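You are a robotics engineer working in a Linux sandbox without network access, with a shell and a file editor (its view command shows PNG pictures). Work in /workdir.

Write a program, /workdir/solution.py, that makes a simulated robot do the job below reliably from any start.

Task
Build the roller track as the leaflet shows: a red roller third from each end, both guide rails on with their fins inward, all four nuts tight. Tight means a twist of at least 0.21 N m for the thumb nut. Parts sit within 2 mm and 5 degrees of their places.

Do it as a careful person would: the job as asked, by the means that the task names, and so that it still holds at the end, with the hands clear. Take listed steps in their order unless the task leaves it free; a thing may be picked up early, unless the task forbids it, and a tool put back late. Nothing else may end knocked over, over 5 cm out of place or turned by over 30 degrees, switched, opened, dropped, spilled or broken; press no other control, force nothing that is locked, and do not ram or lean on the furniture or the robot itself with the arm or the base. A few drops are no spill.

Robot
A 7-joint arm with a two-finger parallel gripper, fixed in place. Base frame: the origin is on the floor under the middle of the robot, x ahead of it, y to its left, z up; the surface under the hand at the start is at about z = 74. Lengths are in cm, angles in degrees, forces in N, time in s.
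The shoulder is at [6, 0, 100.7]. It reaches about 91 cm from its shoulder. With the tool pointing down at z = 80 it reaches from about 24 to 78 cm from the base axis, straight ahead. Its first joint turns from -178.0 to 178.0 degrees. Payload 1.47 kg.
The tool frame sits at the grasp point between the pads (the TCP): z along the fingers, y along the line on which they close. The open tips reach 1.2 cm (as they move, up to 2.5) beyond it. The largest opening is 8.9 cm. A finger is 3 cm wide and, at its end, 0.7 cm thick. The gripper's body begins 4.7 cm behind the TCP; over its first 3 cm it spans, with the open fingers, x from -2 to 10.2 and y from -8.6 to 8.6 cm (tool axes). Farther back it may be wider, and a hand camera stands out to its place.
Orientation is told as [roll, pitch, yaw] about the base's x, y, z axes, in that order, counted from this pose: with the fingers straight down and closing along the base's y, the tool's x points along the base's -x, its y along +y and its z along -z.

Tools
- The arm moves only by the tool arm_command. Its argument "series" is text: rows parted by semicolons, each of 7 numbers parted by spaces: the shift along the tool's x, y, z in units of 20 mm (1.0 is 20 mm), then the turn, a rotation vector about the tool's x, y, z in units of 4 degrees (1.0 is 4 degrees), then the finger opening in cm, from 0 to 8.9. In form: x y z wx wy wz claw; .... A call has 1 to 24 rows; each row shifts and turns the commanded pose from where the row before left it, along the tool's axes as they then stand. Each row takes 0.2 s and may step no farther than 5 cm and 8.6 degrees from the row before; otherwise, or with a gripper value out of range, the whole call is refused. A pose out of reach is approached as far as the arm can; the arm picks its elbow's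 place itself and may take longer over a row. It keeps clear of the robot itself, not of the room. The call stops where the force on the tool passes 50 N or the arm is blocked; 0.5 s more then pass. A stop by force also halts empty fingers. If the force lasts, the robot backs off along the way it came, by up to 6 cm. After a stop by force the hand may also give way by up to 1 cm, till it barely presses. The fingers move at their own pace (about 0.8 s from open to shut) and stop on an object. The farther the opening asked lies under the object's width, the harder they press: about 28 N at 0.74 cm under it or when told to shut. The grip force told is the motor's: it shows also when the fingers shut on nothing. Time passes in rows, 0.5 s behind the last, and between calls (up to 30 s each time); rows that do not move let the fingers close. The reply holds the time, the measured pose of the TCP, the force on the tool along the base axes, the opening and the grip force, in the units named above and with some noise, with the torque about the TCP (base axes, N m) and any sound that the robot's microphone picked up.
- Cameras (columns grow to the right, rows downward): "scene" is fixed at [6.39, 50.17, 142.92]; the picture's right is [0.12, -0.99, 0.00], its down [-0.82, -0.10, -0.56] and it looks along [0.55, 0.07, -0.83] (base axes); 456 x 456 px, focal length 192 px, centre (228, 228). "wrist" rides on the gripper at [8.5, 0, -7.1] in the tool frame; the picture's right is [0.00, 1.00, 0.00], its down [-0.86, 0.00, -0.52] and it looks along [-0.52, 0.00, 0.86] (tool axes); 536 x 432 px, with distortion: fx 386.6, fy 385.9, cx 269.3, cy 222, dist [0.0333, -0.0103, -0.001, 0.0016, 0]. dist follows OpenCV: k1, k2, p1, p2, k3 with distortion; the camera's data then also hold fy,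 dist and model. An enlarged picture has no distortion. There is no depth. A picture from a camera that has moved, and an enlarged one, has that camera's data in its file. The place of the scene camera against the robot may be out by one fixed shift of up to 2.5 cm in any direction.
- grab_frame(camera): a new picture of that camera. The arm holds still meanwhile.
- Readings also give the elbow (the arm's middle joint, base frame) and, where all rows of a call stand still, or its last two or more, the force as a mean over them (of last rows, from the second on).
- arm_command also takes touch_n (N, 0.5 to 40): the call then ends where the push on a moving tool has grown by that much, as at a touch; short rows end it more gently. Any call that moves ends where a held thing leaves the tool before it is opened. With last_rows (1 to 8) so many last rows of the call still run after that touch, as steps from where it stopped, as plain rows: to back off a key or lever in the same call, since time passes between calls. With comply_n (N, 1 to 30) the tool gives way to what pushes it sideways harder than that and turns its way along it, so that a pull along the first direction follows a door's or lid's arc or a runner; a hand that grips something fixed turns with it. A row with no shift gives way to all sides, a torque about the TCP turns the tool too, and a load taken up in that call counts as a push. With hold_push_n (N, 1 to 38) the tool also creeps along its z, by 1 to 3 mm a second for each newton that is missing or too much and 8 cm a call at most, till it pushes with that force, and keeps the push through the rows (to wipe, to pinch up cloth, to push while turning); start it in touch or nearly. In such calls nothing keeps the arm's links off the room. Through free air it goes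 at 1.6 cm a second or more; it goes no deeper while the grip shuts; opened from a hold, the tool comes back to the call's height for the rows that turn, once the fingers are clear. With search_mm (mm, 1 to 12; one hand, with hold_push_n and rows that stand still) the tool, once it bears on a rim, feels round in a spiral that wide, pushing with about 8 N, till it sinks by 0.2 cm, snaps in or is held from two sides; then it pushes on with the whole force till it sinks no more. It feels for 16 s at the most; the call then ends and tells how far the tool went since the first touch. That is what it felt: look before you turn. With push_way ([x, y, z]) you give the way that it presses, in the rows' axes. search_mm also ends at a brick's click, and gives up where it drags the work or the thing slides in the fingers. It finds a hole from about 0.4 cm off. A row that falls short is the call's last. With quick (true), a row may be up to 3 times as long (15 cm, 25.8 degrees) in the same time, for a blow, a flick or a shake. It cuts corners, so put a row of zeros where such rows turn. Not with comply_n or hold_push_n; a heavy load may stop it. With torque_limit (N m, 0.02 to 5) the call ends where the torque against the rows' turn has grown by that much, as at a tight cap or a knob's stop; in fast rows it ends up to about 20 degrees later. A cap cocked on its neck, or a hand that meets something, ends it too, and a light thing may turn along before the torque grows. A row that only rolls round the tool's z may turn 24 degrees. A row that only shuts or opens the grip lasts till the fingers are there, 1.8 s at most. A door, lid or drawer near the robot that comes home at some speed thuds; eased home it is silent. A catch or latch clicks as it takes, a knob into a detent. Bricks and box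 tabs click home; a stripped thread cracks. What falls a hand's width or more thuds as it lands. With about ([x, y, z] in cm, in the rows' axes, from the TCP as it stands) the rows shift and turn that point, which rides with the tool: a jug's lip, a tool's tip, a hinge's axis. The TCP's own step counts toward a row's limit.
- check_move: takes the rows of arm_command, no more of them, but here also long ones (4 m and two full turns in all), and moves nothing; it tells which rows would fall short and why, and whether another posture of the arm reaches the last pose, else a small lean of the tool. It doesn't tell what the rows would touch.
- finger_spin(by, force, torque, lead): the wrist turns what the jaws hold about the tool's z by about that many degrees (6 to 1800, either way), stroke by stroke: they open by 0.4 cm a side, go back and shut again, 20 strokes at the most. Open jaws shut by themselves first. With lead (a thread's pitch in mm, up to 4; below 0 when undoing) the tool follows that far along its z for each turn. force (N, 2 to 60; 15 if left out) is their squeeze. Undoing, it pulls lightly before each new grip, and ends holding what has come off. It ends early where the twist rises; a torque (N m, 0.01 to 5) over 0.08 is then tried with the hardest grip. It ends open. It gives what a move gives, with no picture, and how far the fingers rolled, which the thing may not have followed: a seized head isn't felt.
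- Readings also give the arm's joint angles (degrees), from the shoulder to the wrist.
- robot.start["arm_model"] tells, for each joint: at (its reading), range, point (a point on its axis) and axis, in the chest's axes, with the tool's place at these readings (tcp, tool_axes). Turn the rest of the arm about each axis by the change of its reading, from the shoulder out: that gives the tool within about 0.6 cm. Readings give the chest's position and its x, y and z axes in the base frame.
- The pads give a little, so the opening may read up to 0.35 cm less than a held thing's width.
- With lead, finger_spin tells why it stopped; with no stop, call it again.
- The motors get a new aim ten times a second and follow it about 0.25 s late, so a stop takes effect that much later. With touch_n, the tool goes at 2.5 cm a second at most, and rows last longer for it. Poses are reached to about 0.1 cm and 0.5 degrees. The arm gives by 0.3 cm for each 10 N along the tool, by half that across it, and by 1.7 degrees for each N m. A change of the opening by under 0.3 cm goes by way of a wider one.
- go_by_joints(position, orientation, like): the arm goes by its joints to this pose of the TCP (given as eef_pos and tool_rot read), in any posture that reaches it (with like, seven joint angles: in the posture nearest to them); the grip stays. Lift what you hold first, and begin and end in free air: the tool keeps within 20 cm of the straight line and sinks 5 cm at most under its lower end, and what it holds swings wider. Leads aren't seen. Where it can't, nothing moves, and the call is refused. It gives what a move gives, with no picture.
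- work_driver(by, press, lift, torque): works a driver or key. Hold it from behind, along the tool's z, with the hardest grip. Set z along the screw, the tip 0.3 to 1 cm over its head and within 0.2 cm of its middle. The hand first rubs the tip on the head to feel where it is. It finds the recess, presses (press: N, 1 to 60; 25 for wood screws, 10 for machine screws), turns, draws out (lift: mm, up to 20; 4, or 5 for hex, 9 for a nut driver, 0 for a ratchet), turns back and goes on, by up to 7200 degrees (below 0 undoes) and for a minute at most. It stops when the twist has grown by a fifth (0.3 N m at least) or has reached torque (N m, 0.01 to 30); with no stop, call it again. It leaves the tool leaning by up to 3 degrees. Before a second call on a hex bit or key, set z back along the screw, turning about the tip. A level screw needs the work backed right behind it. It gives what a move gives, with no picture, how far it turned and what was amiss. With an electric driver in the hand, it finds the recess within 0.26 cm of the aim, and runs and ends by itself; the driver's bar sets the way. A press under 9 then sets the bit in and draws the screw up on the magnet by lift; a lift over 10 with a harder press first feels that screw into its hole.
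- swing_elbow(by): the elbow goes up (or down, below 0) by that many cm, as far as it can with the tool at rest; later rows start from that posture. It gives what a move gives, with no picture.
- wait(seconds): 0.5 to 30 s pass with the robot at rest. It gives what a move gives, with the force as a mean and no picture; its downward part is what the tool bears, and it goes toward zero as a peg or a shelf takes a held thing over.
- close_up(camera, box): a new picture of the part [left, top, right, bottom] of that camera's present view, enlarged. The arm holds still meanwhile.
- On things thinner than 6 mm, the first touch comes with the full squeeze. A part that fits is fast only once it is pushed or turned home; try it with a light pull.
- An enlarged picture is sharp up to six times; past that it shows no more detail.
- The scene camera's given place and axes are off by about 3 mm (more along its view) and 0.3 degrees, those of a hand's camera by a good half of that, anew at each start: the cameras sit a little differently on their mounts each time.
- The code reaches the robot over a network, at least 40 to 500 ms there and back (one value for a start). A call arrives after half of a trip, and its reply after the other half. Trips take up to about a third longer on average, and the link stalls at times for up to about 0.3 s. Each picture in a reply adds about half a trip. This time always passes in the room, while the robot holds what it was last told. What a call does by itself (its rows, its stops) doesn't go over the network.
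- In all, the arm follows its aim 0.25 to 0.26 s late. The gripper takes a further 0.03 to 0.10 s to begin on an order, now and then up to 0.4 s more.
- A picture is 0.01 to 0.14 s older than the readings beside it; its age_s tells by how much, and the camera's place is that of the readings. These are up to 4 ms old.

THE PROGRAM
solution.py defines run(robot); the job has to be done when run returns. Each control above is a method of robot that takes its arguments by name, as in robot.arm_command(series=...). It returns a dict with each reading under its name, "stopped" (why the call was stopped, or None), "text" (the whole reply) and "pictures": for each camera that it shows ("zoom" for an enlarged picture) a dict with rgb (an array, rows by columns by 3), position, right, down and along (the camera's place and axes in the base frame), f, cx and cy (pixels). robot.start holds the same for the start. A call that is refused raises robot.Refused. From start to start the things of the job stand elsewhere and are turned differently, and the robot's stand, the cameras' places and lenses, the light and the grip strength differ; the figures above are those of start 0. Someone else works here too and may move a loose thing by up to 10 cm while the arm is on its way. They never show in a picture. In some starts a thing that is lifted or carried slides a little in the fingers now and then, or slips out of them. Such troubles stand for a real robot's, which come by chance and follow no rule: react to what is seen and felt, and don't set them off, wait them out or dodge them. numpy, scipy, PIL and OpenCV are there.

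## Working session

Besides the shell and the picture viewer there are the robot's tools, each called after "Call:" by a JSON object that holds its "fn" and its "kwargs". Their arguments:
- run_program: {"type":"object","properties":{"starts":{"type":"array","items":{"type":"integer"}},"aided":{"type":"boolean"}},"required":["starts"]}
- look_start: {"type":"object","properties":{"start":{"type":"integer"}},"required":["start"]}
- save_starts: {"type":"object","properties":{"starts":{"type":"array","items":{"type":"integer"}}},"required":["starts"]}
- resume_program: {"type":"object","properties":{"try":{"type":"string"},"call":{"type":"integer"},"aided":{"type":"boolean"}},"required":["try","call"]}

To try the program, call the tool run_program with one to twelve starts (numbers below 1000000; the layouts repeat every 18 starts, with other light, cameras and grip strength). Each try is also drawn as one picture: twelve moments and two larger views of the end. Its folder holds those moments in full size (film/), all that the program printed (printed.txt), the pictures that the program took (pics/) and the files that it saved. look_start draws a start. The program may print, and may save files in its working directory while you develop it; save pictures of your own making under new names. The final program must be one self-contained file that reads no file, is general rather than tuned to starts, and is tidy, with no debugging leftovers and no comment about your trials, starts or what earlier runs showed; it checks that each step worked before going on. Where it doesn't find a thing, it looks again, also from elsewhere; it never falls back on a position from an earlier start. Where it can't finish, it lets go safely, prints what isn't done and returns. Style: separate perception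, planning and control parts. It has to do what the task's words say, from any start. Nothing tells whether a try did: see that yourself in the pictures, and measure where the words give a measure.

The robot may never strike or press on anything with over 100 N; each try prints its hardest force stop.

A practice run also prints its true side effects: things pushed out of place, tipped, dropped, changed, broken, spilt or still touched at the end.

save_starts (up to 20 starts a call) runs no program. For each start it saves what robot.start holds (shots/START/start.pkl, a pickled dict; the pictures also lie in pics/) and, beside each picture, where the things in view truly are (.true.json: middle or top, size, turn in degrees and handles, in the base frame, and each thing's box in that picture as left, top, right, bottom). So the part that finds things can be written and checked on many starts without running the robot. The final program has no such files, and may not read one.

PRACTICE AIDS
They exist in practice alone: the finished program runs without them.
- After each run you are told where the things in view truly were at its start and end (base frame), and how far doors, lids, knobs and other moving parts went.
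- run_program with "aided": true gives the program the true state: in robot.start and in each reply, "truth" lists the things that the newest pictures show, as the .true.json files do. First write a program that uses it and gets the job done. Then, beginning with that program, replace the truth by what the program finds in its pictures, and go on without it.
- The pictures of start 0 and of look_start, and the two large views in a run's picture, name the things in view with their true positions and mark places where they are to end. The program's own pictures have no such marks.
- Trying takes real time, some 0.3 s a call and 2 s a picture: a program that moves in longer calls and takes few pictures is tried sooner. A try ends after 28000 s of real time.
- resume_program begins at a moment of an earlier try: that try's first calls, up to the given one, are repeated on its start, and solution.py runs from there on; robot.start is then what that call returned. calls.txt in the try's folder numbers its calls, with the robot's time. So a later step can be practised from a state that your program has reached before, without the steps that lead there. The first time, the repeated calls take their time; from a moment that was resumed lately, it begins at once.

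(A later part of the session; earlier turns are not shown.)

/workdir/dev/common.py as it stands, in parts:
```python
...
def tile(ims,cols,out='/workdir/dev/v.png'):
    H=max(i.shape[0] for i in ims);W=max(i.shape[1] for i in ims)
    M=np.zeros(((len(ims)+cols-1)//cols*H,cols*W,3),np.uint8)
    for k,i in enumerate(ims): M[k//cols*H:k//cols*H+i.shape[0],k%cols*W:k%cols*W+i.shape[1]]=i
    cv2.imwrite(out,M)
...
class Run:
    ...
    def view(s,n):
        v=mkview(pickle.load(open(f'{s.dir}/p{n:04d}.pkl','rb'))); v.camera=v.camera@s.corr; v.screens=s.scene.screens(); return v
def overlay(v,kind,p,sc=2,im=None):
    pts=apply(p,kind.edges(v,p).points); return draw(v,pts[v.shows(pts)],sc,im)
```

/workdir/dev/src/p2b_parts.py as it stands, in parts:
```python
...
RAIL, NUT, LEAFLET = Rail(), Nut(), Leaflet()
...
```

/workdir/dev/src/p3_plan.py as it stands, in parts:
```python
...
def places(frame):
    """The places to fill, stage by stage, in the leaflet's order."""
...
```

```bash
cd /workdir/dev; cat src/p4_control.py src/p5_job.py
```

```text
# =============================================================================
# Control
# =============================================================================

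class Setback(Exception):
    """A step did not work out; another attempt may."""


class Arm:
    """Moves the hand between poses in the base frame and takes pictures."""

    def __init__(self, robot):
        self.robot = robot
        self.opening = OPEN
        self.correction = np.eye(4)
        self._read(robot.start)
        self.aim = self.tool.copy()
        self.mount = inverse(self.tool) @ camera_pose(robot.start["pictures"]["wrist"])

    def _call(self, name, **arguments):
        try:
            return getattr(self.robot, name)(**arguments)
        except self.robot.Refused as refusal:
            raise Setback(f"the robot refused a move: {refusal}") from None

    def _read(self, reply):
        self.tool = pose(reply["eef_pos"], turn("xyz", reply["tool_rot"]) @ HAND_DOWN)
        self.gap, self.joints = reply["finger_gap"], reply["joint angles"]
        self.stopped = reply["stopped"]

    def _track(self, reply, aim):
        """Keeps the commanded pose, which the robot does not report, in step with the readings."""
        self._read(reply)
        miss = inverse(aim) @ self.tool
        arrived = not self.stopped and np.linalg.norm(miss[:3, 3]) < 0.8 \
            and np.linalg.norm(rotation_vector(miss[:3, :3])) < 2.0
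        self.aim = aim if arrived else self.tool.copy()
        return arrived

    def _rows(self, start, goal, step):
        """Rows along the straight line, each with the pose that it leads to."""
        shift = goal[:3, 3] - start[:3, 3]
        spin = rotation_vector(start[:3, :3].T @ goal[:3, :3])
        count = int(np.ceil(max(np.linalg.norm(shift) / step, np.linalg.norm(spin) / 8.0, 1e-6)))
        rows, here = [], start
        for _ in range(count):
            move = np.r_[here[:3, :3].T @ shift, spin] / count
            here = here @ small_pose(move)
            rows.append((np.r_[move[:3] / 2, move[3:] / 4, self.opening], here))
        return rows

    def move(self, *goals, opening=None, step=4.0, rest=0, **options):
        """Goes straight from goal to goal, then rests for so many rows; tells whether it got there."""
        if opening is not None:
            self.opening = opening
        rows, here = [], self.aim
        for goal in goals:
            rows += self._rows(here, goal, step)
            here = goal
        rows += self._rows(here, here, step) * rest
        for first in range(0, len(rows), 24):
            batch = rows[first:first + 24]
            series = "; ".join(" ".join(f"{number:.5f}" for number in row) for row, _ in batch)
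            if not self._track(self._call("arm_command", series=series, **options), batch[-1][1]):
                return False
        return True

    def settle(self, goal, points=((0, 0, 0),), tolerance=0.05):
        """Goes to the goal and corrects the aim till these points of the tool are level with their places."""
        arrived = self.move(goal, step=2.0, rest=1)
        for attempt in range(8):
            misses = apply(goal, points) - apply(self.tool, points)
            if not arrived or np.linalg.norm(misses[:, :2], axis=1).max() < tolerance * (1 + attempt / 8):
                break
            spin = rotation_vector(self.tool[:3, :3].T @ goal[:3, :3])
            arrived = self.move(shifted(self.aim, 0.6 * (goal[:3, 3] - self.tool[:3, 3]))
                                @ small_pose(np.r_[0, 0, 0, 0.6 * spin * (np.abs(spin) > 0.12)]), rest=1)
        return arrived

    def lower(self, depth, push, step=0.15):
        """Goes down by that much, or till it pushes that hard; tells whether it touched."""
        return not self.move(raised(self.aim, -depth), step=step, touch_n=push)

    def rise(self, height, step=2.0):
        return self.move(raised(self.aim, height), step=step)

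    def slide(self, shift, push):
        """Moves along a surface while pressing on it."""
        self.move(shifted(self.aim, shift), step=0.25, hold_push_n=push)
        self.aim = self.tool.copy()

    def feel_in(self):
        """Feels round for the hole, pressing down; tells whether the load sank into it."""
        self.move(self.aim, rest=1, hold_push_n=8, search_mm=5)
        self.aim = self.tool.copy()
        return "sank" in (self.stopped or "")

    def grip(self, opening):
        self.move(self.aim, opening=opening)

    def wait(self, seconds=0.5):
        self._read(self._call("wait", seconds=seconds))

    def holds(self, kind):
        return self.opening == 0 and abs(self.gap - kind.width) < 0.3

    def screw(self, torque, by=1800):
        """Turns what is between the fingers for a while; tells how far."""
        reply = self._call("finger_spin", by=by, torque=torque, lead=np.copysign(THREAD_PITCH_MM, by))
        self._read(reply)
        self.aim, self.opening = self.tool.copy(), max(self.gap, 2 * NUT_RADIUS + 0.8)
        return reply.get("fingers rolled", 0)

    def swing(self, goal):
        """Goes to the goal by the joints, with the elbow up."""
        angles = Rotation.from_matrix(goal[:3, :3] @ HAND_DOWN).as_euler("xyz", degrees=True)
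        posture = upright_posture(bearing(goal[:3, 3]))
        try:
            reply = self._call("go_by_joints", position=goal[:3, 3].tolist(), orientation=angles.tolist(), like=posture)
        except Setback:
            return self.move(goal)
        return self._track(reply, goal)

    def look(self):
        picture = self._call("grab_frame", camera="wrist")["pictures"]["wrist"]
        return View(picture, camera_pose(picture) @ self.correction, self.tool, self.gap)


# =============================================================================
# The job
# =============================================================================

ATTEMPTS = 8                       # for each place
TORQUES = (0.3, 0.3, 0.3, 0.26, 0.23)      # N m, by spell of turning; the last ones suit a grip that slips early


class Job:
    """Fills the places one by one, checking each step by sight or touch."""

    def __init__(self, robot):
        self.arm = Arm(robot)
        self.scene, self.stages = None, []
        self.load = None           # the part in the hand, where it was taken from
        self.held = None           # its pose in the tool's axes
        self.failed = []           # grasps that did not work

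    def build(self):
        self.locate_frame()
        self.survey()
        for stage in self.stages:
            for _ in range(3):
                for place in self.vacancies(stage):
                    self.fill(place)
                self.review(stage)
                if not self.vacancies(stage):
                    break
            else:
                raise Setback("parts do not stay in their places")
        self.review(self.all_places())

    def all_places(self):
        return [place for stage in self.stages for place in stage]

    def vacancies(self, among):
        return [place for place in among if not self.scene.has(place)]

    def fill(self, place):
        for attempt in range(ATTEMPTS):
            try:
                REC.note('=====', place.name, attempt)  #DEV
                if attempt:
                    self.take_in(self.look_at(place))
                self.fetch(place)
                if place.kind is NUT:
                    self.seat_nut(place)
                else:
                    self.seat(place)
                self.confirm(place)
                return
            except Setback as setback:
                print(f"{place.name}: {setback}")
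                REC.note('SETBACK', str(setback))  #DEV
                self.clear_hand()
        raise Setback(f"gave up on the {place.name}")

    # ---- Moving and looking

    def travel(self, goal):
        if not self.arm.move(*route(self.arm.aim, goal, self.arm.gap, self.scene), rest=2):
            raise Setback("the hand did not get where it was sent")

    def raise_elbow(self):
        """Brings the elbow back up if it has wandered to one side, or the forearm back if it has rolled over."""
        if abs(self.arm.joints[2]) > 40 or abs(self.arm.joints[4]) > 100:
            above = overview(self.scene.frame, self.arm.mount)
            self.arm.move(*route(self.arm.aim, above, self.arm.gap, self.scene))
            self.arm.swing(above)

    def look(self, goal=None):
        if goal is not None:
            self.arm.opening = OPEN
            self.travel(goal)
        view = self.arm.look()
        view.screens = self.scene.screens()
        return view

    def look_at(self, thing):
        kind = thing.kind
        return self.look(viewpoint(apply(thing.pose, kind.centre), kind.viewing_distance, self.arm.mount, self.scene))

    def take_in(self, view):
        """Updates the scene with what the view shows of the parts that are still needed."""
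        self.scene.update(view, dict.fromkeys(place.kind for place in self.vacancies(self.all_places())))

    def locate_frame(self):
        """Sweeps the bench till the frame is in view, then measures it and the camera's mount from several sides."""
        arm, start = self.arm, bearing(self.arm.tool[:3, 3])
        for azimuth in sorted(range(-90, 121, 30), key=lambda azimuth: abs(azimuth - start)):
            arm.swing(survey_pose(azimuth))
            arm.wait()
            frame = find_frame(arm.look())
            if frame is None:
                continue
            self.scene, views = Scene(frame), []
            for tool in frame_viewpoints(frame, arm.mount):
                arm.move(*route(arm.aim, tool, arm.gap, self.scene), rest=2)
                views.append(arm.look())
            frame, correction, fit = fit_frame(views, frame, (10, 5, 2, 1.5), 0.25)
            REC.note('frame', frame[:3, 3], heading(frame[:, 0]), fit.values, fit.support)  #DEV
            if fit.support > 0.7:
                self.scene, self.stages, arm.correction = Scene(frame), places(frame), correction
                _pk.dump((frame, correction), open('cal.pkl', 'wb'))  #DEV
                return
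        raise Setback("the frame is not to be seen")

    def survey(self):
        views = [self.look(tool) for tool in lookouts(self.scene.frame)[:3]]
        self.scene.leaflet = find_leaflet(views, self.scene.frame)
        for view in views:
            view.screens = self.scene.screens()
            self.take_in(view)
        REC.note('leaflet', None if self.scene.leaflet is None else self.scene.leaflet[:3, 3], [(p.kind.name, p.pose[:3, 3].round(1).tolist(), round(float(p.sureness), 2)) for p in self.scene.parts])  #DEV

    def review(self, among):
        """Looks these places over, and counts as vacant those whose part is not seen there."""
        view = self.look(overview(self.scene.frame, self.arm.mount))
        for place in among:
            if not seen_in_place(place, view) and not seen_in_place(place, self.look_at(place)):
                self.scene.vacate(place)

    def find(self, place):
        """A loose part for the place, with a fresh close view of it."""
        elsewhere = iter(lookouts(self.scene.frame) + [overview(self.scene.frame, self.arm.mount)])
        for _ in range(40):
            hint = choose_part(place, self.scene, self.failed)
            if hint is None:
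                lookout = next(elsewhere, None)
                if lookout is None:
                    break
                self.take_in(self.look(lookout))
                continue
            self.scene.forget(hint)
            view, known = self.look_at(hint), list(self.scene.parts)
            self.take_in(view)
            fresh = [part for part in self.scene.loose(place.kind) if not any(part is old for old in known)]
            REC.note('hint', hint.pose[:3, 3], float(hint.sureness), [(p.pose[:3, 3].round(1).tolist(), round(float(p.sureness), 2)) for p in fresh])  #DEV
            part = min(fresh, key=lambda part: spacing(part.pose, hint.pose), default=None)
            if part is not None and spacing(part.pose, hint.pose) < 1.5:
                if part.sureness > 0.55:
                    return part, view
                self.scene.forget(part)
        raise Setback(f"no loose {place.kind.name} is to be seen")

    def measure(self, part, view):
        """The part as further views show it, from more sides if it lies oddly; None if it is no longer there."""
        grasp, views = self.plan_grasp(part, view), [view]
        if grasp is not None:
            views.append(self.look(hover(grasp.tool, self.scene)))
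        placement, plain = refit(part, views, self.scene.bench)
        if not plain:
            views += [self.look(tool) for tool in side_viewpoints(part, self.arm.mount, self.scene)]
            placement, _ = refit(part, views, self.scene.bench)
        part = self.scene.replace(part, placement)
        if still_there(part, views[-1]):
            return part
        REC.note('moved')  #DEV
        self.scene.forget(part)
        self.take_in(views[-1])
        return None

    # ---- Taking hold

    def fetch(self, place):
        """Ends with a part for the place in the hand, or with a nut that already sits on the place's stud."""
        for _ in range(7):
            self.raise_elbow()
            part, view = self.find(place)
            part = self.measure(part, view)
            if part is None:
                continue
            if on_stud(part, place):
                return self.scene.forget(part)
            grasp = self.plan_grasp(part, view)
            if grasp is None:
                self.drag(part)
            elif grasp.release is not None:
                self.reposition(part, grasp, view)
            else:
                return self.pick(part, grasp)
        raise Setback("could not get hold of the part")

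    def plan_grasp(self, part, view):
        bench = self.scene.bench
        bare = free_bench(view, part, bench) if part.kind.underside(part.pose) < bench + 0.3 else None
        return choose_grasp(part, self.scene, self.scene.obstacles(but=part), bare, self.failed)

    def pick(self, part, grasp):
        arm = self.arm
        REC.note('grasp', grasp.tool[:3, 3], 'tw', twist(grasp.tool), 'lean', lean_of(grasp.tool), grasp.opening, grasp.cost, grasp.release)  #DEV
        self.failed.append(grasp.tool)
        arm.opening = grasp.opening
        self.travel(hover(grasp.tool, self.scene))
        arm.settle(raised(grasp.tool, 2.0), tolerance=0.07 if part.kind is NUT else 0.12)
        if arm.lower(arm.tool[2, 3] - grasp.tool[2, 3], 4, step=0.4) and arm.tool[2, 3] - grasp.tool[2, 3] > 0.25:
            raise Setback("the fingers met something on the way down")
        arm.grip(0)
        if not arm.holds(part.kind):
            raise Setback("the fingers did not close on the part")
        self.scene.forget(part)
        self.load, self.held = part, squared_up(part.kind, inverse(arm.tool) @ part.pose)
        self.failed.pop()

    def check_load(self):
        """Notes where to look for the load if it is no longer between the fingers."""
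        if self.load is not None and not self.arm.holds(self.load.kind):
            kind, last = self.load.kind, self.arm.tool @ self.held
            self.load = None
            spot = np.r_[apply(last, kind.centre)[:2], self.scene.bench]
            self.scene.parts.append(Part(kind, kind.resting(spot, turn("z", heading(last[:3, 0]))), 1.0))
            raise Setback("the part slipped out of the fingers")

    def drag(self, part):
        """Slides a part that lies too close to something out into the open."""
        arm, drag = self.arm, choose_drag(part, self.scene)
        if drag is None:
            self.failed.append(part.pose)
            raise Setback("there is no room for the fingers")
        REC.note('drag', drag.tool[:3, 3], drag.shift)  #DEV
        arm.opening = 0
        self.travel(hover(drag.tool, self.scene))
        arm.settle(raised(drag.tool, 2.0), tolerance=0.1)
        if arm.lower(2.4, 3, step=0.2) and arm.tool[2, 3] - drag.tool[2, 3] < 0.3:
            arm.slide(drag.shift, 6)
            self.scene.replace(part, shifted(part.pose, drag.shift))
        arm.move(hover(arm.aim, self.scene), step=1.5)

    def reposition(self, part, grasp, view):
        """Puts a nut that is far away or not upright down again, nearer or turned towards upright."""
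        views = chain([view], (self.look(tool) for tool in margin_viewpoints(self.scene.frame, self.arm.mount)))
        for view in views:
            placement = choose_resting_place(part, grasp, self.scene, free_bench(view, part, self.scene.bench))
            if placement is not None:
                self.pick(part, grasp)
                return self.put_down(placement @ inverse(part.pose) @ grasp.tool @ self.held)
        self.failed.append(grasp.tool)
        raise Setback("there is no free spot for the nut")

    # ---- Putting down

    def carry(self, goal):
        """Takes the load to above the tool pose `goal`."""
        arm = self.arm
        path = carrying_route(arm.aim, goal, self.load.kind, self.held, self.scene)
        REC.hook(self, path)  #DEV
        arrived = arm.move(*path, step=2.1, rest=2)
        self.check_load()
        if not arrived:
            raise Setback("the part did not get where it was sent")

    def approach(self, place, height, points, tolerance):
        """Brings the load that high over the place, by where the camera shows it in the fingers."""
        arm = self.arm
        self.carry(placing_pose(place, self.held, arm.tool))
        held = fit_held(place.kind, arm.look(), self.held)
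        if held is None:
            arm.wait()
            self.check_load()
            raise Setback("the part is not where it should be in the fingers")
        self.held = held
        goal = raised(placing_pose(place, held, arm.tool), height)
        if spacing(goal, arm.aim) > 0.5:
            self.carry(goal)
        arm.settle(goal, apply(held, points), tolerance)
        self.check_load()
        REC.note('miss', apply(inverse(place.pose), apply(arm.tool @ held, points)))  #DEV

    def height_over(self, place):
        return (self.arm.tool @ self.held)[2, 3] - place.pose[2, 3]

    def let_go(self):
        self.arm.grip(self.load.kind.width + 2 * self.load.kind.leeway)
        self.load = None
        self.arm.move(hover(self.arm.aim, self.scene), step=1.5)

    def put_down(self, placement):
        """Leaves the load lying loose at that pose."""
        arm, tool = self.arm, placement @ inverse(self.held)
        self.carry(tool)
        arm.settle(raised(tool, 1.2), tolerance=0.15)
        arm.lower(1.7, 3)
        self.check_load()
        self.scene.parts.append(self.load._replace(pose=placement))
        self.let_go()

    def press_home(self, place, slack):
        """Lowers the load, a little harder each time that it catches on an edge; tells whether it went home."""
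        for push in (4, 7, 7):
            self.arm.lower(self.height_over(place) + 0.3, push)
            self.check_load()
            REC.note('height', self.height_over(place), apply(inverse(place.pose), apply(self.arm.tool @ self.held, place.kind.ends))[[0, -1]])  #DEV
            if self.height_over(place) < slack:
                return True
        return False

    def seat(self, place):
        """Puts a roller into its slots, or a rail over its studs."""
        if place.kind is RAIL:
            height, points, tolerance, slack = 1.9, box((-STUD_X, STUD_X), (0,), (0,)), 0.07, 0.45
        else:
            height, points, tolerance, slack = 1.4, place.kind.ends, 0.08, 0.35
        for _ in range(3):
            self.approach(place, height, points, tolerance)
            if self.press_home(place, slack):
                return self.let_go()
        raise Setback("the part does not go home")

    def seat_nut(self, place):
        """Sets the nut on its stud, unless it is there already, and screws it down."""
        arm = self.arm
        if self.load is None:
            arm.opening = NUT.width + 1.4
            tool = at_tip(apply(place.pose, (0, 0, ON_STUD + FLOOR_GAP)), hand_rotation(bearing(place.pose[:3, 3])))
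            self.travel(hover(tool, self.scene))
            arm.settle(raised(tool, 2.0), tolerance=0.07)
            if arm.lower(2.0, 3, step=0.3):
                raise Setback("the fingers met something on the way down")
        else:
            self.start_nut(place)
        self.tighten(place)

    def start_nut(self, place):
        """Lowers the nut till the stud's tip is in its hole, and leaves the hand in line with the stud."""
        arm = self.arm
        for _ in range(3):
            self.approach(place, 1.3, [(0, 0, 0)], 0.05)
            touched = arm.lower(self.height_over(place) - 0.2, 3, step=0.1)
            self.check_load()
            REC.note('height', self.height_over(place), apply(inverse(place.pose), (arm.tool @ self.held)[:3, 3]))  #DEV
            if touched and (abs(self.height_over(place) - ON_STUD) < 0.13 or arm.feel_in()):
                self.check_load()
                REC.note('height', self.height_over(place), apply(inverse(place.pose), (arm.tool @ self.held)[:3, 3]))  #DEV
                if self.height_over(place) > 0.35 and spacing(arm.tool @ self.held, place.pose) < 0.55:
                    break
        else:
            raise Setback("the nut does not go onto its stud")
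        self.load = None
        if spacing(arm.tool, place.pose) > 0.25:
            arm.grip(NUT.width + 1.2)
            self.centre_on(place)

    def centre_on(self, place):
        tool = self.arm.tool
        self.arm.move(pose((*place.pose[:2, 3], tool[2, 3]), hand_rotation(heading(tool[:3, 0]))))

    def tighten(self, place):
        """Turns the nut till the twist rises, then feels whether it is down on the rail."""
        arm = self.arm
        for torque in TORQUES:
            arm.screw(torque)
            if arm.stopped:
                break
            self.centre_on(place)
        if "torque asked" not in (arm.stopped or ""):
            raise Setback(f"the nut did not get tight: {arm.stopped or 'it goes on turning'}")
        top = at_tip(apply(place.pose, (0, 0, NUT_HEIGHT)), hand_rotation(heading(arm.tool[:3, 0])))
        arm.move(raised(top, 1.5), step=1.0)
        arm.grip(0)
        touched = arm.lower(2.0, 3)
        excess = arm.tool[2, 3] - top[2, 3]
        REC.note('nut top', excess, touched)  #DEV
        arm.move(hover(arm.aim, self.scene), step=1.5)
        if not touched or excess > 0.25:
            raise Setback("the nut is not down on the rail")

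    def confirm(self, place):
        self.arm.grip(OPEN)
        if not seen_in_place(place, self.look()) and not seen_in_place(place, self.look_at(place)):
            raise Setback("the part is not seen in its place")
        self.scene.filled.append(place)

    def clear_hand(self):
        """Puts back what the hand holds, and lifts the hand clear of the work."""
        arm = self.arm
        if self.load is not None:
            try:
                self.put_down(self.load.pose)
            except Setback as setback:
                print(f"{setback} while it was being put back")
        if self.load is not None:
            arm.lower(arm.tool[2, 3] - self.scene.bench, 3, step=0.4)
            self.let_go()
        if self.scene is not None and arm.tool[2, 3] < self.scene.bench + SAFE_HEIGHT - 0.5:
            if arm.opening == 0:
                arm.grip(min(OPEN, arm.gap + 0.6))
            arm.move(hover(arm.aim, self.scene), step=1.5)

    def report(self):
        if not self.stages:
            return "Not done: nothing has been built."
        left = [place.name for place in self.vacancies(self.all_places())]
        return f"Not done: {', '.join(left)}." if left else "The roller track is built."


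def run(robot):
    job = Job(robot)
    for step in (job.build, job.clear_hand):
        try:
            step()
        except Setback as setback:
            print(f"Stopped: {setback}")
    print(job.report())
```

```bash
cd /workdir; ls runs | tail -12; cat dev/devfoot.py; cat dev/common.py; cat dev/build.sh; cat dev/ed.py
```

```text
014_start0
014_start1
014_start5
014_start7
015_start0
015_start1
015_start5
015_start7
016_start0
016_start1
016_start17
016_start9


# ---- development recorder ----
import pickle as _pk, time as _time
class _Rec:
    def __init__(s,robot):
        s.r=robot; s.start=robot.start; s.Refused=robot.Refused; s.n=0; s.log=open('log.txt','w'); s.last=robot.start; s.pics=[]
    def note(s,*a):
        print('#',*[np.round(x,3).tolist() if isinstance(x,(np.ndarray,float)) else x for x in a],file=s.log,flush=True)
    def hook(s,job,path):
        if 'HOOK' in globals(): HOOK(job,path)
    def __getattr__(s,name):
        f=getattr(s.r,name)
        def g(**k):
            s.n+=1
            try: r=f(**k)
            except s.Refused as e:
                print(s.n,name,'REFUSED',e,file=s.log,flush=True); raise
            kk={a:b for a,b in k.items() if a!='series'}
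            if 'eef_pos' in r:
                s.last={a:b for a,b in r.items() if a not in('truth','pictures')}
                extra={a:b for a,b in r.items() if a not in ('truth','pictures','text','t','eef_pos','tool_rot','force','ft_torque','finger_gap','finger_force','joint angles','elbow','chest position','chest axes','stopped',"joints allow a turn about the tool's z of") and not a.startswith('stopped in')}
                print(s.n,name[:6],len(k.get('series','').split(';')),kk or '','t',r['t'],r['eef_pos'],r['tool_rot'],'F',r['force'],'T',r['ft_torque'],'g',r['finger_gap'],r['finger_force'],'J',[round(x) for x in r['joint angles']],(r['stopped'] or '')[:90],extra or '',file=s.log,flush=True)
            else: print(s.n,name,kk,'' if r.get('pictures') else r['text'],file=s.log,flush=True)
            for p in r.get('pictures',{}).values():
                _pk.dump(dict(pic=p,read=s.last,n=s.n),open('p%04d.pkl'%s.n,'wb'))
            return r
        return g
_run=run
def run(robot):
    global REC
    REC=_Rec(robot); np.set_printoptions(suppress=True,linewidth=200)
    _run(REC)
import pickle,sys,glob,time,json
exec(''.join(open(f).read() for f in sorted(glob.glob('/workdir/dev/src/p*.py'))))
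def mkview(s):
    r=s['read']; tool=pose(r['eef_pos'],Rotation.from_euler('xyz',r['tool_rot'],degrees=True).as_matrix()@HAND_DOWN)
    return View(s['pic'],camera_pose(s['pic']),tool,r['finger_gap'])
def survey(i): return [mkview(s) for s in pickle.load(open(f'/workdir/dev/survey/{i}.pkl','rb'))]
def truth(i):
    T={}
    for s in pickle.load(open(f'/workdir/dev/survey/{i}.pkl','rb')):
        for t in s['truth']: T[(t['name'],tuple(t['centre']))]=t
    return list(T.values())
def draw(view,pts,sc=1,im=None,col=(255,0,255),camera=None):
    if im is None: im=cv2.resize(np.uint8(view.rgb[:,:,::-1]),None,fx=sc,fy=sc,interpolation=cv2.INTER_CUBIC)
    for u,v in (view.project(pts,camera)+.5)*sc-.5:
        if 0<=u<im.shape[1]-1 and 0<=v<im.shape[0]-1: im[int(round(v)),int(round(u))]=col
    return im
def tile(ims,cols,out='/workdir/dev/v.png'):
    H=max(i.shape[0] for i in ims);W=max(i.shape[1] for i in ims)
    M=np.zeros(((len(ims)+cols-1)//cols*H,cols*W,3),np.uint8)
    for k,i in enumerate(ims): M[k//cols*H:k//cols*H+i.shape[0],k%cols*W:k%cols*W+i.shape[1]]=i
    cv2.imwrite(out,M)
np.set_printoptions(suppress=True,linewidth=200)
def pics(run): return [pickle.load(open(f,'rb')) for f in sorted(glob.glob(f'/workdir/runs/{run}/p0*.pkl'))]
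class _R:
    def note(s,*a):
        if getattr(s,'on',True): print('#',*[np.round(x,3).tolist() if isinstance(x,(np.ndarray,float)) else x for x in a])
REC=_R()
class Run:
    def __init__(s,run):
        s.dir=f'/workdir/runs/{run}'; s.frame,s.corr=pickle.load(open(s.dir+'/cal.pkl','rb')); s.scene=Scene(s.frame)
    def view(s,n):
        v=mkview(pickle.load(open(f'{s.dir}/p{n:04d}.pkl','rb'))); v.camera=v.camera@s.corr; v.screens=s.scene.screens(); return v
def overlay(v,kind,p,sc=2,im=None):
    pts=apply(p,kind.edges(v,p).points); return draw(v,pts[v.shows(pts)],sc,im)
#!/bin/bash
# build.sh [experiment file] : core + experiment + recorder
cd /workdir/dev
cat src/p*.py $1 devfoot.py > ../solution.py && python3 -m py_compile ../solution.py
def sub(p,*pairs):
    p='/workdir/dev/src/'+p; s=open(p).read()
    for a,b in zip(pairs[::2],pairs[1::2]):
        assert s.count(a)==1,(p,a,s.count(a)); s=s.replace(a,b)
    open(p,'w').write(s)
def cut(p,start,end,new):
    p='/workdir/dev/src/'+p; s=open(p).read()
    assert s.count(start)==1,(start,s.count(start)); i=s.index(start); j=s.index(end,i+1) if end else len(s)
    open(p,'w').write(s[:i]+new+s[j:])
```

```bash
cd /workdir/runs; for s in 0 1 9 17; do echo "=== $s"; cat 016_start$s/printed.txt | head -30; grep -E "^#" 016_start$s/log.txt | grep -E "nut top|SETBACK|moved" | head -40; done
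```

```text
=== 0
Not done: far guide rail.
# nut top -0.045 True
# nut top -0.005 True
# nut top -0.045 True
# nut top -0.045 True
=== 1
Not done: far guide rail.
# nut top -0.017 True
# nut top -0.017 True
# nut top 0.023 True
# nut top 0.003 True
=== 9
far right nut: the part slipped out of the fingers
Not done: near guide rail, far guide rail.
# nut top -0.042 True
# nut top -0.032 True
# nut top -0.032 True
# SETBACK the part slipped out of the fingers
# nut top -0.042 True
=== 17
far guide rail: could not get hold of the part
Not done: far guide rail.
# SETBACK could not get hold of the part
# nut top -0.033 True
# nut top -0.063 True
# nut top -0.043 True
# nut top -0.053 True
```

```bash
cd /workdir/runs; for s in 0 1 9 17; do echo "=== $s"; grep -E "^#" 016_start$s/log.txt | grep -E "check.*rail" | cut -c1-150; done; echo; for s in 0 1 9 17; do echo "=== $s"; grep -E "^#" 016_start$s/log.txt | grep -E "^# height" | cut -c1-100 | tail -14; done
```

```text
=== 0
# check near guide rail sup 0.99 off [0.027, 0.114, 0.497] True
# check far guide rail sup 0.992 off [0.049, 0.154, 0.92] True
# check far guide rail sup 0.913 off [0.072, 0.045, 0.602] True
# check near guide rail sup 0.974 off [0.073, 0.089, 0.287] True
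# check far guide rail sup 0.963 off [0.007, 0.035, 0.348] True
# check near guide rail sup 0.9 off [0.314, 0.066, 0.738] True
# check near guide rail sup 0.719 off [0.232, 0.169, 0.69] True
# check far guide rail sup 0.737 off [0.145, 0.283, 1.005] True
# check far guide rail sup 0.706 off [0.105, 0.162, 1.131] True
=== 1
# check near guide rail sup 0.973 off [0.065, 0.032, 0.532] True
# check far guide rail sup 1.0 off [0.056, 0.138, 0.937] True
# check far guide rail sup 0.931 off [0.124, 0.12, 0.377] True
# check near guide rail sup 0.972 off [0.043, 0.24, 0.691] True
# check far guide rail sup 0.951 off [0.052, 0.035, 0.302] True
# check near guide rail sup 0.976 off [0.056, 0.284, 0.802] True
# check near guide rail sup 0.746 off [0.051, 0.074, 0.235] True
# check far guide rail sup 0.736 off [0.222, 0.369, 1.155] True
# check far guide rail sup 0.697 off [0.158, 0.214, 1.343] True
=== 9
# check near guide rail sup 0.994 off [0.035, 0.038, 0.682] True
# check far guide rail sup 0.996 off [0.072, 0.034, 0.799] True
# check far guide rail sup 0.91 off [0.103, 0.135, 0.486] True
# check near guide rail sup 0.992 off [0.049, 0.1, 0.415] True
# check far guide rail sup 0.96 off [0.051, 0.008, 0.298] True
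# check near guide rail sup 0.972 off [0.041, 0.354, 0.771] True
# check near guide rail sup 0.689 off [0.315, 0.07, 0.922] True
# check far guide rail sup 0.745 off [0.172, 0.135, 0.832] True
# check far guide rail sup 0.685 off [0.193, 0.168, 1.254] True
=== 17
# check near guide rail sup 0.998 off [0.011, 0.014, 0.629] True
# check far guide rail sup 1.0 off [0.017, 0.088, 0.927] True
# check far guide rail sup 0.919 off [0.083, 0.075, 0.314] True
# check near guide rail sup 0.984 off [0.029, 0.27, 0.815] True
# check near guide rail sup 0.935 off [0.107, 0.147, 0.088] True
# check far guide rail sup 0.967 off [0.042, 0.032, 0.381] True
# check near guide rail sup 0.96 off [0.016, 0.249, 0.765] True
# check near guide rail sup 0.752 off [0.065, 0.132, 0.124] True
# check far guide rail sup 0.727 off [0.38, 0.238, 1.237] True
# check far guide rail sup 0.69 off [0.072, 0.277, 1.398] True

=== 0
# height 0.0 [[-5.618, -0.098, 0.0], [5.682, -0.102, 0.0]]
# height 0.12 [[-5.582, -0.024, 0.12], [5.718, -0.028, 0.12]]
# height 0.6 [[-5.545, 0.059, 0.61], [5.755, 0.055, 0.59]]
# height 0.0 [[-5.574, -0.082, 0.01], [5.726, -0.086, -0.01]]
# height 0.012 [[-14.526, 0.05, 0.012], [14.475, 1.54, 0.009]]
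# height 0.02 [[-14.57, 0.061, 0.02], [14.428, 1.601, 0.02]]
# height 0.7 [0.046, 0.019, 0.7]
# height 0.7 [0.046, 0.019, 0.7]
# height 0.66 [0.092, -0.041, 0.66]
# height 0.66 [0.092, -0.041, 0.66]
# height 0.64 [0.044, 0.06, 0.64]
# height 0.64 [0.044, 0.06, 0.64]
# height 0.61 [0.071, -0.045, 0.61]
# height 0.61 [0.071, -0.045, 0.61]
=== 1
# height 0.019 [[-5.598, -0.048, -0.0], [5.702, -0.067, 0.039]]
# height 0.06 [[-5.727, 0.002, 0.06], [5.573, 0.002, 0.06]]
# height 0.69 [[-5.596, -0.098, 0.69], [5.704, -0.058, 0.69]]
# height 0.07 [[-5.61, -0.065, 0.07], [5.69, -0.084, 0.07]]
# height -0.002 [[-14.445, -0.022, 0.048], [14.552, 1.53, -0.053]]
# height 0.014 [[-14.521, -0.036, -0.011], [14.479, 1.466, 0.039]]
# height 0.66 [0.044, 0.026, 0.66]
# height 0.66 [0.044, 0.026, 0.66]
# height 0.63 [-0.013, -0.052, 0.63]
# height 0.63 [-0.013, -0.052, 0.63]
# height 0.66 [0.039, 0.029, 0.66]
# height 0.66 [0.039, 0.029, 0.66]
# height 0.66 [0.038, -0.002, 0.66]
# height 0.66 [0.038, -0.002, 0.66]
=== 9
# height 0.0 [[-5.628, 0.126, 0.0], [5.672, 0.125, 0.0]]
# height 0.04 [[-5.613, 0.02, 0.02], [5.687, 0.038, 0.06]]
# height 0.01 [[-5.638, 0.114, 0.01], [5.662, 0.113, 0.01]]
# height -0.01 [[-5.642, 0.031, -0.01], [5.658, 0.03, -0.01]]
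# height 0.267 [[-14.515, -0.017, 0.411], [14.481, 1.529, 0.124]]
# height -0.0 [[-14.482, 0.017, -0.0], [14.521, 1.463, 0.0]]
# height 0.66 [-0.07, -0.044, 0.66]
# height 0.66 [-0.07, -0.044, 0.66]
# height 0.82 [0.002, 0.048, 0.82]
# height 0.69 [-0.003, 0.041, 0.69]
# height 0.67 [-0.093, 0.017, 0.67]
# height 0.67 [-0.093, 0.017, 0.67]
# height 0.67 [-0.069, 0.033, 0.67]
# height 0.67 [-0.069, 0.033, 0.67]
=== 17
# height 0.06 [[-5.699, 0.016, 0.031], [5.601, 0.032, 0.09]]
# height 0.02 [[-5.555, -0.058, 0.03], [5.745, -0.042, 0.01]]
# height 0.01 [[-5.682, 0.01, 0.01], [5.618, 0.025, 0.01]]
# height -0.02 [[-5.562, -0.027, -0.02], [5.738, -0.051, -0.02]]
# height 0.22 [[-14.467, 0.006, 0.165], [14.53, 1.547, 0.278]]
# height 0.354 [[-14.466, 0.033, 0.202], [14.538, 1.421, 0.506]]
# height 0.659 [0.068, -0.041, 0.659]
# height 0.659 [0.068, -0.041, 0.659]
# height 0.619 [0.023, 0.009, 0.619]
# height 0.619 [0.023, 0.009, 0.619]
# height 0.66 [0.008, -0.003, 0.66]
# height 0.66 [0.008, -0.003, 0.66]
# height 0.85 [0.117, 0.092, 0.85]
# height 0.633 [0.015, 0.076, 0.633]
```

```bash
cd /workdir/runs; awk '/===== far guide rail 0/{f=1} f{print} /===== near left nut 0/{exit}' 016_start17/log.txt | grep -E "^#|touch_n|hold_push" | cut -c1-260 | head -90
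```

```text
# ===== far guide rail 0
# hint [51.017, 47.554, 74.033] 0.474 [([51.0, 47.5, 74.3], 0.79)]
# refit [50.872, 47.671, 74.317] tilt 6.315 dev 0.455
# drag [51.6, 48.213, 77.066] [1.442, 1.386, 0.0]
234 arm_co 13 {'touch_n': 3} t 471.1 [51.49, 48.27, 76.94] [-10.2, -0.1, 133.9] F [1.2, 0.4, 0.3] T [0.0, -0.01, -0.01] g 0.0 18.8 J [51, 45, -6, 89, 6, 36, 90] stopped in row 13: the force on the tool changed by as much as was asked; the commanded po 
235 arm_co 8 {'hold_push_n': 6} t 473.6 [53.05, 49.74, 76.47] [-10.2, 0.0, 133.9] F [-2.0, -3.2, 5.1] T [-0.08, 0.05, -0.01] g 0.0 18.9 J [51, 49, -5, 81, 6, 39, 90]  
# hint [52.353, 48.937, 74.033] 0.795 [([50.8, 47.6, 74.3], 0.82)]
# hint [50.804, 47.648, 74.348] 0.824 [([50.7, 47.8, 74.3], 0.85)]
# refit [50.748, 47.714, 74.319] tilt 6.866 dev 0.779
# refit [50.849, 47.538, 74.145] tilt 4.818 dev 0.119
# drag [51.55, 48.17, 77.066] [1.437, 1.391, 0.0]
249 arm_co 13 {'touch_n': 3} t 513.4 [51.65, 48.27, 76.79] [-10.0, 0.1, 133.9] F [0.4, 0.6, 0.9] T [-0.01, -0.02, -0.01] g 0.0 18.2 J [50, 45, -3, 88, 3, 37, 91] stopped in row 13: the force on the tool changed by as much as was asked; the commanded po 
250 arm_co 8 {'hold_push_n': 6} t 515.8 [53.08, 49.67, 76.47] [-10.0, 0.0, 133.9] F [-1.2, -2.3, 3.7] T [-0.04, 0.05, 0.03] g 0.0 17.9 J [49, 49, -3, 81, 3, 39, 91]  
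# hint [52.3, 48.896, 74.033] 0.852 [([50.8, 47.6, 74.3], 0.84)]
# hint [50.828, 47.568, 74.349] 0.838 [([50.6, 47.9, 74.4], 0.83)]
# refit [50.491, 47.926, 74.391] tilt 9.288 dev 1.539
# refit [50.812, 47.516, 74.148] tilt 4.758 dev 0.136
# drag [51.525, 48.13, 77.066] [1.432, 1.396, 0.0]
266 arm_co 13 {'touch_n': 3} t 557.0 [51.7, 48.25, 76.72] [-10.1, -0.1, 134.3] F [0.3, 0.1, -0.6] T [0.03, -0.04, -0.03] g 0.01 20.2 J [48, 45, -2, 88, 2, 36, 91]  
# hint [50.842, 47.463, 74.033] 0.834 [([50.5, 47.9, 74.4], 0.85)]
# refit [50.454, 47.973, 74.408] tilt 9.798 dev 1.708
# refit [50.835, 47.489, 74.179] tilt 4.412 dev 0.156
# drag [51.544, 48.104, 77.066] [1.432, 1.397, 0.0]
279 arm_co 13 {'touch_n': 3} t 592.9 [51.47, 48.24, 76.88] [-10.0, 0.0, 134.3] F [0.4, -0.7, 0.2] T [-0.02, 0.0, 0.0] g 0.02 18.9 J [48, 45, -2, 89, 1, 37, 92] stopped in row 13: the force on the tool changed by as much as was asked; the commanded po 
280 arm_co 8 {'hold_push_n': 6} t 595.4 [53.05, 49.76, 76.47] [-10.1, 0.0, 134.3] F [-1.3, -1.9, 5.8] T [-0.04, 0.01, -0.01] g 0.02 18.3 J [48, 49, -2, 81, 1, 39, 92]  
# hint [52.292, 48.834, 74.033] 0.854 [([50.8, 47.4, 74.3], 0.82)]
# hint [50.837, 47.438, 74.276] 0.821 []
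# hint [50.836, 47.46, 74.033] 0.462 []
# hint [41.945, 32.811, 74.033] 0.407 [([41.8, 32.3, 74.3], 0.43), ([50.8, 47.5, 74.0], 0.58)]
# hint [50.792, 47.502, 74.033] 0.585 [([50.8, 47.5, 74.3], 0.84)]
# refit [50.794, 47.468, 74.301] tilt 5.644 dev 0.31
# drag [51.472, 48.069, 77.066] [2.14, 2.103, 0.0]
297 arm_co 13 {'touch_n': 3} t 641.9 [51.57, 48.18, 76.82] [-9.8, 0.0, 134.8] F [0.1, 0.2, 0.7] T [-0.02, 0.0, 0.0] g 0.0 19.8 J [46, 45, 2, 88, -2, 37, 93] stopped in row 13: the force on the tool changed by as much as was asked; the commanded po 
298 arm_co 12 {'hold_push_n': 6} t 645.1 [53.74, 50.37, 76.48] [-9.7, 0.0, 134.8] F [-2.2, -1.7, 5.3] T [-0.09, 0.06, 0.04] g 0.0 20.1 J [46, 51, 1, 77, -2, 42, 93]  
# hint [52.931, 49.502, 74.033] 0.837 [([50.8, 47.5, 74.3], 0.85)]
# hint [50.766, 47.474, 74.346] 0.846 [([51.0, 47.3, 74.3], 0.64)]
# refit [51.043, 47.254, 74.299] tilt 9.404 dev 0.952
# refit [50.749, 47.435, 74.102] tilt 4.09 dev 0.096
# drag [51.44, 48.075, 77.066] [2.135, 2.108, 0.0]
313 arm_co 13 {'touch_n': 3} t 686.0 [51.53, 48.12, 76.9] [-10.1, 0.2, 134.6] F [0.2, 0.7, 1.4] T [0.0, -0.01, 0.01] g 0.01 20.4 J [46, 45, 1, 89, -2, 36, 94] stopped in row 13: the force on the tool changed by as much as was asked; the commanded po 
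314 arm_co 13 {'hold_push_n': 6} t 689.4 [53.75, 50.34, 76.46] [-10.1, 0.1, 134.6] F [-2.0, -1.8, 4.7] T [-0.01, 0.07, 0.02] g 0.01 20.7 J [46, 51, 1, 78, -2, 41, 93]  
# hint [52.895, 49.512, 74.033] 0.642 [([50.8, 47.5, 74.3], 0.85)]
# hint [50.762, 47.494, 74.299] 0.85 [([50.7, 47.6, 74.3], 0.68)]
# refit [50.72, 47.575, 74.316] tilt 6.608 dev 0.595
# refit [50.751, 47.455, 74.12] tilt 3.769 dev 0.128
# drag [51.448, 48.089, 77.066] [2.134, 2.109, 0.0]
329 arm_co 13 {'touch_n': 3} t 730.5 [51.46, 48.12, 76.93] [-10.1, 0.1, 134.6] F [0.5, 0.3, 0.4] T [-0.04, -0.04, -0.02] g 0.0 17.7 J [46, 44, 1, 89, -2, 36, 93] stopped in row 13: the force on the tool changed by as much as was asked; the commanded po 
330 arm_co 12 {'hold_push_n': 6} t 733.8 [53.66, 50.28, 76.45] [-10.0, 0.0, 134.6] F [-1.9, -1.6, 5.1] T [-0.06, 0.05, 0.02] g 0.0 17.8 J [46, 51, 1, 78, -2, 41, 93]  
# SETBACK could not get hold of the part
# ===== far guide rail 1
# hint [51.115, 47.139, 74.128] 0.759 [([50.9, 47.3, 74.2], 0.83)]
# refit [51.163, 47.086, 74.284] tilt 9.622 dev 1.344
# refit [50.775, 47.394, 74.118] tilt 4.214 dev 0.101
# drag [51.44, 48.059, 77.066] [2.134, 2.108, 0.0]
345 arm_co 13 {'touch_n': 3} t 774.6 [51.39, 48.16, 76.96] [-10.1, 0.1, 134.5] F [0.2, -0.5, 0.1] T [0.02, 0.02, -0.01] g 0.01 19.3 J [47, 44, -1, 89, 0, 36, 92] stopped in row 13: the force on the tool changed by as much as was asked; the commanded po 
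346 arm_co 13 {'hold_push_n': 6} t 778.0 [53.62, 50.33, 76.46] [-10.1, 0.0, 134.5] F [-2.9, -2.5, 4.9] T [-0.01, 0.04, 0.01] g 0.01 19.1 J [47, 51, -1, 78, 0, 41, 92]  
# hint [52.895, 49.497, 74.033] 0.826 [([50.7, 47.6, 74.3], 0.83)]
# hint [50.684, 47.574, 74.32] 0.834 [([50.9, 47.4, 74.3], 0.83)]
# refit [50.846, 47.4, 74.288] tilt 5.601 dev 0.375
# drag [51.464, 48.063, 77.066] [2.135, 2.107, 0.0]
356 arm_co 13 {'touch_n': 3} t 805.5 [51.36, 48.1, 76.96] [-9.9, 0.0, 134.6] F [-0.4, 0.1, -0.1] T [-0.03, -0.01, -0.05] g 0.01 20.5 J [47, 44, 0, 89, -1, 36, 93] stopped in row 13: the force on the tool changed by as much as was asked; the commanded po 
357 arm_co 12 {'hold_push_n': 6} t 808.7 [53.55, 50.29, 76.46] [-9.9, 0.0, 134.7] F [-1.9, -1.4, 4.9] T [-0.06, 0.08, 0.01] g 0.01 20.1 J [47, 51, 0, 78, -1, 41, 92]  
# hint [52.919, 49.5, 74.033] 0.833 [([50.8, 47.5, 74.3], 0.85)]
# hint [50.758, 47.533, 74.298] 0.848 [([50.9, 47.4, 74.3], 0.88)]
# refit [50.941, 47.367, 74.316] tilt 7.847 dev 0.605
# refit [50.759, 47.46, 74.145] tilt 4.272 dev 0.172
# drag [51.46, 48.089, 77.066] [2.135, 2.107, 0.0]
371 arm_co 13 {'touch_n': 3} t 847.9 [51.62, 48.11, 76.85] [-10.0, 0.1, 134.8] F [0.3, 1.0, 0.8] T [0.04, 0.0, -0.02] g 0.0 19.6 J [46, 45, 0, 89, -1, 36, 93] stopped in row 13: the force on the tool changed by as much as was asked; the commanded po 
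372 arm_co 13 {'hold_push_n': 6} t 851.4 [53.87, 50.3, 76.46] [-10.0, 0.1, 134.9] F [-2.1, -2.0, 4.1] T [-0.01, 0.05, 0.0] g 0.0 20.2 J [46, 51, 0, 78, -1, 41, 92]  
# hint [52.915, 49.525, 74.033] 0.883 [([50.7, 47.5, 74.3], 0.83)]
# hint [50.731, 47.548, 74.315] 0.826 [([50.9, 47.4, 74.3], 0.79)]
# refit [51.077, 47.233, 74.342] tilt 11.065 dev 1.115
# refit [50.766, 47.454, 74.123] tilt 4.085 dev 0.114
# drag [51.462, 48.091, 77.066] [2.135, 2.108, 0.0]
386 arm_co 13 {'touch_n': 3} t 890.4 [51.49, 48.1, 76.91] [-10.1, -0.2, 134.3] F [-0.1, 0.5, 0.9] T [0.03, 0.02, -0.01] g 0.01 20.3 J [46, 44, 1, 89, -1, 36, 93] stopped in row 13: the force on the tool changed by as much as was asked; the commanded po 
387 arm_co 12 {'hold_push_n': 6} t 893.6 [53.62, 50.18, 76.46] [-10.0, -0.1, 134.3] F [-2.7, -1.9, 6.3] T [-0.11, 0.0, -0.07] g 0.01 20.5 J [46, 51, 0, 79, -1, 41, 93]  
# hint [52.916, 49.528, 74.033] 0.79 [([50.7, 47.5, 74.3], 0.87)]
# hint [50.695, 47.53, 74.3] 0.872 []
# hint [50.829, 47.399, 74.033] 0.472 []
# hint [41.995, 32.77, 74.033] 0.405 [([50.7, 47.5, 74.0], 0.59)]
# hint [50.729, 47.472, 74.033] 0.591 [([50.9, 47.3, 74.3], 0.64)]
# refit [50.954, 47.232, 74.315] tilt 6.959 dev 0.848
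# refit [50.737, 47.392, 74.14] tilt 3.118 dev 0.113
# drag [51.401, 48.058, 77.066] [2.131, 2.111, 0.0]
410 arm_co 13 {'touch_n': 3} t 954.0 [51.57, 48.04, 76.88] [-10.1, 0.0, 134.7] F [0.4, 0.6, 1.2] T [-0.01, 0.0, 0.02] g 0.0 18.8 J [45, 45, 2, 89, -3, 36, 94] stopped in row 13: the force on the tool changed by as much as was asked; the commanded po 
411 arm_co 13 {'hold_push_n': 6} t 957.4 [53.75, 50.19, 76.47] [-10.0, 0.0, 134.8] F [-2.4, -1.3, 5.5] T [-0.05, 0.08, -0.02] g 0.0 18.9 J [45, 51, 2, 78, -3, 41, 94]  
# hint [52.854, 49.497, 74.033] 0.64 [([50.8, 47.4, 74.3], 0.81)]
# hint [50.773, 47.426, 74.28] 0.814 []
# hint [50.806, 47.392, 74.033] 0.446 [([51.0, 47.3, 74.3], 0.76)]
# refit [51.042, 47.189, 74.276] tilt 8.151 dev 1.048
```

```bash
cd /workdir/runs; for s in 0 1 9 17; do echo "=== $s"; grep -B1 -E "^# check.*rail" 016_start$s/log.txt | grep -vE "^--" | cut -c1-100 | awk '/grab_frame/{n=$1} /check/{print n, $0}' | cut -c1-100; done; tail -30 016_start0/log.txt | cut -c1-150
```

```text
=== 0
221 # check near guide rail sup 0.99 off [0.027, 0.114, 0.497] True
240 # check far guide rail sup 0.992 off [0.049, 0.154, 0.92] True
242 # check far guide rail sup 0.913 off [0.072, 0.045, 0.602] True
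244 # check near guide rail sup 0.974 off [0.073, 0.089, 0.287] True
244 # check far guide rail sup 0.963 off [0.007, 0.035, 0.348] True
244 # check black roller in slot 10 sup 1.0 off [0.054, 0.145, 0.097] True
244 # check near guide rail sup 0.9 off [0.314, 0.066, 0.738] True
383 # check near guide rail sup 0.719 off [0.232, 0.169, 0.69] True
383 # check far guide rail sup 0.737 off [0.145, 0.283, 1.005] True
385 # check far guide rail sup 0.706 off [0.105, 0.162, 1.131] True
=== 1
223 # check near guide rail sup 0.973 off [0.065, 0.032, 0.532] True
241 # check far guide rail sup 1.0 off [0.056, 0.138, 0.937] True
243 # check far guide rail sup 0.931 off [0.124, 0.12, 0.377] True
245 # check near guide rail sup 0.972 off [0.043, 0.24, 0.691] True
245 # check far guide rail sup 0.951 off [0.052, 0.035, 0.302] True
245 # check black roller in slot 10 sup 1.0 off [0.095, 0.089, 0.07] True
245 # check near guide rail sup 0.976 off [0.056, 0.284, 0.802] True
385 # check near guide rail sup 0.746 off [0.051, 0.074, 0.235] True
385 # check far guide rail sup 0.736 off [0.222, 0.369, 1.155] True
387 # check far guide rail sup 0.697 off [0.158, 0.214, 1.343] True
=== 9
223 # check near guide rail sup 0.994 off [0.035, 0.038, 0.682] True
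268 # check far guide rail sup 0.996 off [0.072, 0.034, 0.799] True
270 # check far guide rail sup 0.91 off [0.103, 0.135, 0.486] True
272 # check near guide rail sup 0.992 off [0.049, 0.1, 0.415] True
272 # check far guide rail sup 0.96 off [0.051, 0.008, 0.298] True
272 # check black roller in slot 10 sup 0.979 off [0.004, 0.031, 0.036] True
272 # check near guide rail sup 0.972 off [0.041, 0.354, 0.771] True
398 # check near guide rail sup 0.689 off [0.315, 0.07, 0.922] True
398 # check far guide rail sup 0.745 off [0.172, 0.135, 0.832] True
400 # check far guide rail sup 0.685 off [0.193, 0.168, 1.254] True
=== 17
227 # check near guide rail sup 0.998 off [0.011, 0.014, 0.629] True
452 # check far guide rail sup 1.0 off [0.017, 0.088, 0.927] True
454 # check far guide rail sup 0.919 off [0.083, 0.075, 0.314] True
456 # check near guide rail sup 0.984 off [0.029, 0.27, 0.815] True
458 # check near guide rail sup 0.935 off [0.107, 0.147, 0.088] True
458 # check far guide rail sup 0.967 off [0.042, 0.032, 0.381] True
458 # check black roller in slot 10 sup 1.0 off [0.087, 0.096, 0.1] True
458 # check near guide rail sup 0.96 off [0.016, 0.249, 0.765] True
624 # check near guide rail sup 0.752 off [0.065, 0.132, 0.124] True
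624 # check far guide rail sup 0.727 off [0.38, 0.238, 1.237] True
626 # check far guide rail sup 0.69 off [0.072, 0.277, 1.398] True
378 arm_co 10  t 1284.3 [36.85, 37.34, 103.35] [0.2, 24.9, -134.9] F [-0.3, -0.4, 0.2] T [0.04, -0.01, 0.06] g 8.86 0.1 J [24, -18, 26, 131, 8, 40, 0]
379 grab_frame {'camera': 'wrist'} 
# check near left nut sup 0.952 off [0.017, 0.028, 0.023] True
# check near right nut sup 1.0 off [0.014, 0.024, 0.063] True
# check far left nut sup 1.0 off [0.006, 0.012, 0.068] True
# check far right nut sup 1.0 off [0.019, 0.026, 0.08] True
380 arm_co 5  t 1286.3 [36.87, 37.35, 103.36] [0.2, 24.9, -134.9] F [0.2, 0.7, -0.6] T [0.01, 0.01, -0.02] g 8.86 0.1 J [24, -18, 26, 131, 8, 40, 0]  
381 grab_frame {'camera': 'wrist'} 
# check red roller in slot 3 sup 0.99 off [0.018, 0.04, 0.139] True
# check red roller in slot 8 sup 0.99 off [0.039, 0.052, 0.045] True
# check black roller in slot 5 sup 0.844 off [0.063, 0.022, 0.021] True
# check black roller in slot 6 sup 0.948 off [0.014, 0.094, 0.063] True
# check black roller in slot 4 sup 0.928 off [0.009, 0.039, 0.032] True
# check black roller in slot 7 sup 1.0 off [0.036, 0.042, 0.124] True
# check black roller in slot 2 sup 1.0 off [0.054, 0.019, 0.08] True
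# check black roller in slot 9 sup 1.0 off [0.042, 0.126, 0.104] True
# check black roller in slot 1 sup 1.0 off [0.041, 0.089, 0.056] True
# check black roller in slot 10 sup 1.0 off [0.054, 0.145, 0.097] True
# check near guide rail sup 0.9 off [0.314, 0.066, 0.738] True
382 arm_co 6  t 1288.8 [33.85, 34.36, 103.9] [0.1, 22.0, -129.4] F [0.0, -0.9, -0.3] T [0.04, 0.04, 0.0] g 8.86 0.0 J [28, -25, 21, 135, 13, 47, -9]  
383 grab_frame {'camera': 'wrist'} 
# check near guide rail sup 0.719 off [0.232, 0.169, 0.69] True
# check far guide rail sup 0.737 off [0.145, 0.283, 1.005] True
384 arm_co 8  t 1291.4 [43.84, 44.23, 103.75] [-0.1, 22.0, -130.6] F [0.0, -0.3, 0.1] T [-0.03, -0.01, 0.0] g 8.86 0.0 J [24, 4, 26, 108, -3, 46, 2]  
385 grab_frame {'camera': 'wrist'} 
# check far guide rail sup 0.706 off [0.105, 0.162, 1.131] True
# check near left nut sup 0.952 off [0.013, 0.033, 0.027] True
# check near right nut sup 1.0 off [0.013, 0.024, 0.06] True
# check far left nut sup 1.0 off [0.009, 0.017, 0.066] True
# check far right nut sup 1.0 off [0.019, 0.033, 0.078] True
```

```bash
cd /workdir/dev; cat > t1.py <<'E'
from common import *
R=Run('016_start0'); P=places(R.frame)
near,far=P[2]
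ims=[]
for n,pl in ((240,far),(242,far),(381,far),(385,far)):
    v=R.view(n); im=overlay(v,RAIL,pl.pose,2); ims.append(im)
tile(ims,2)
E
python3 t1.py
```

```text
(no output)
```

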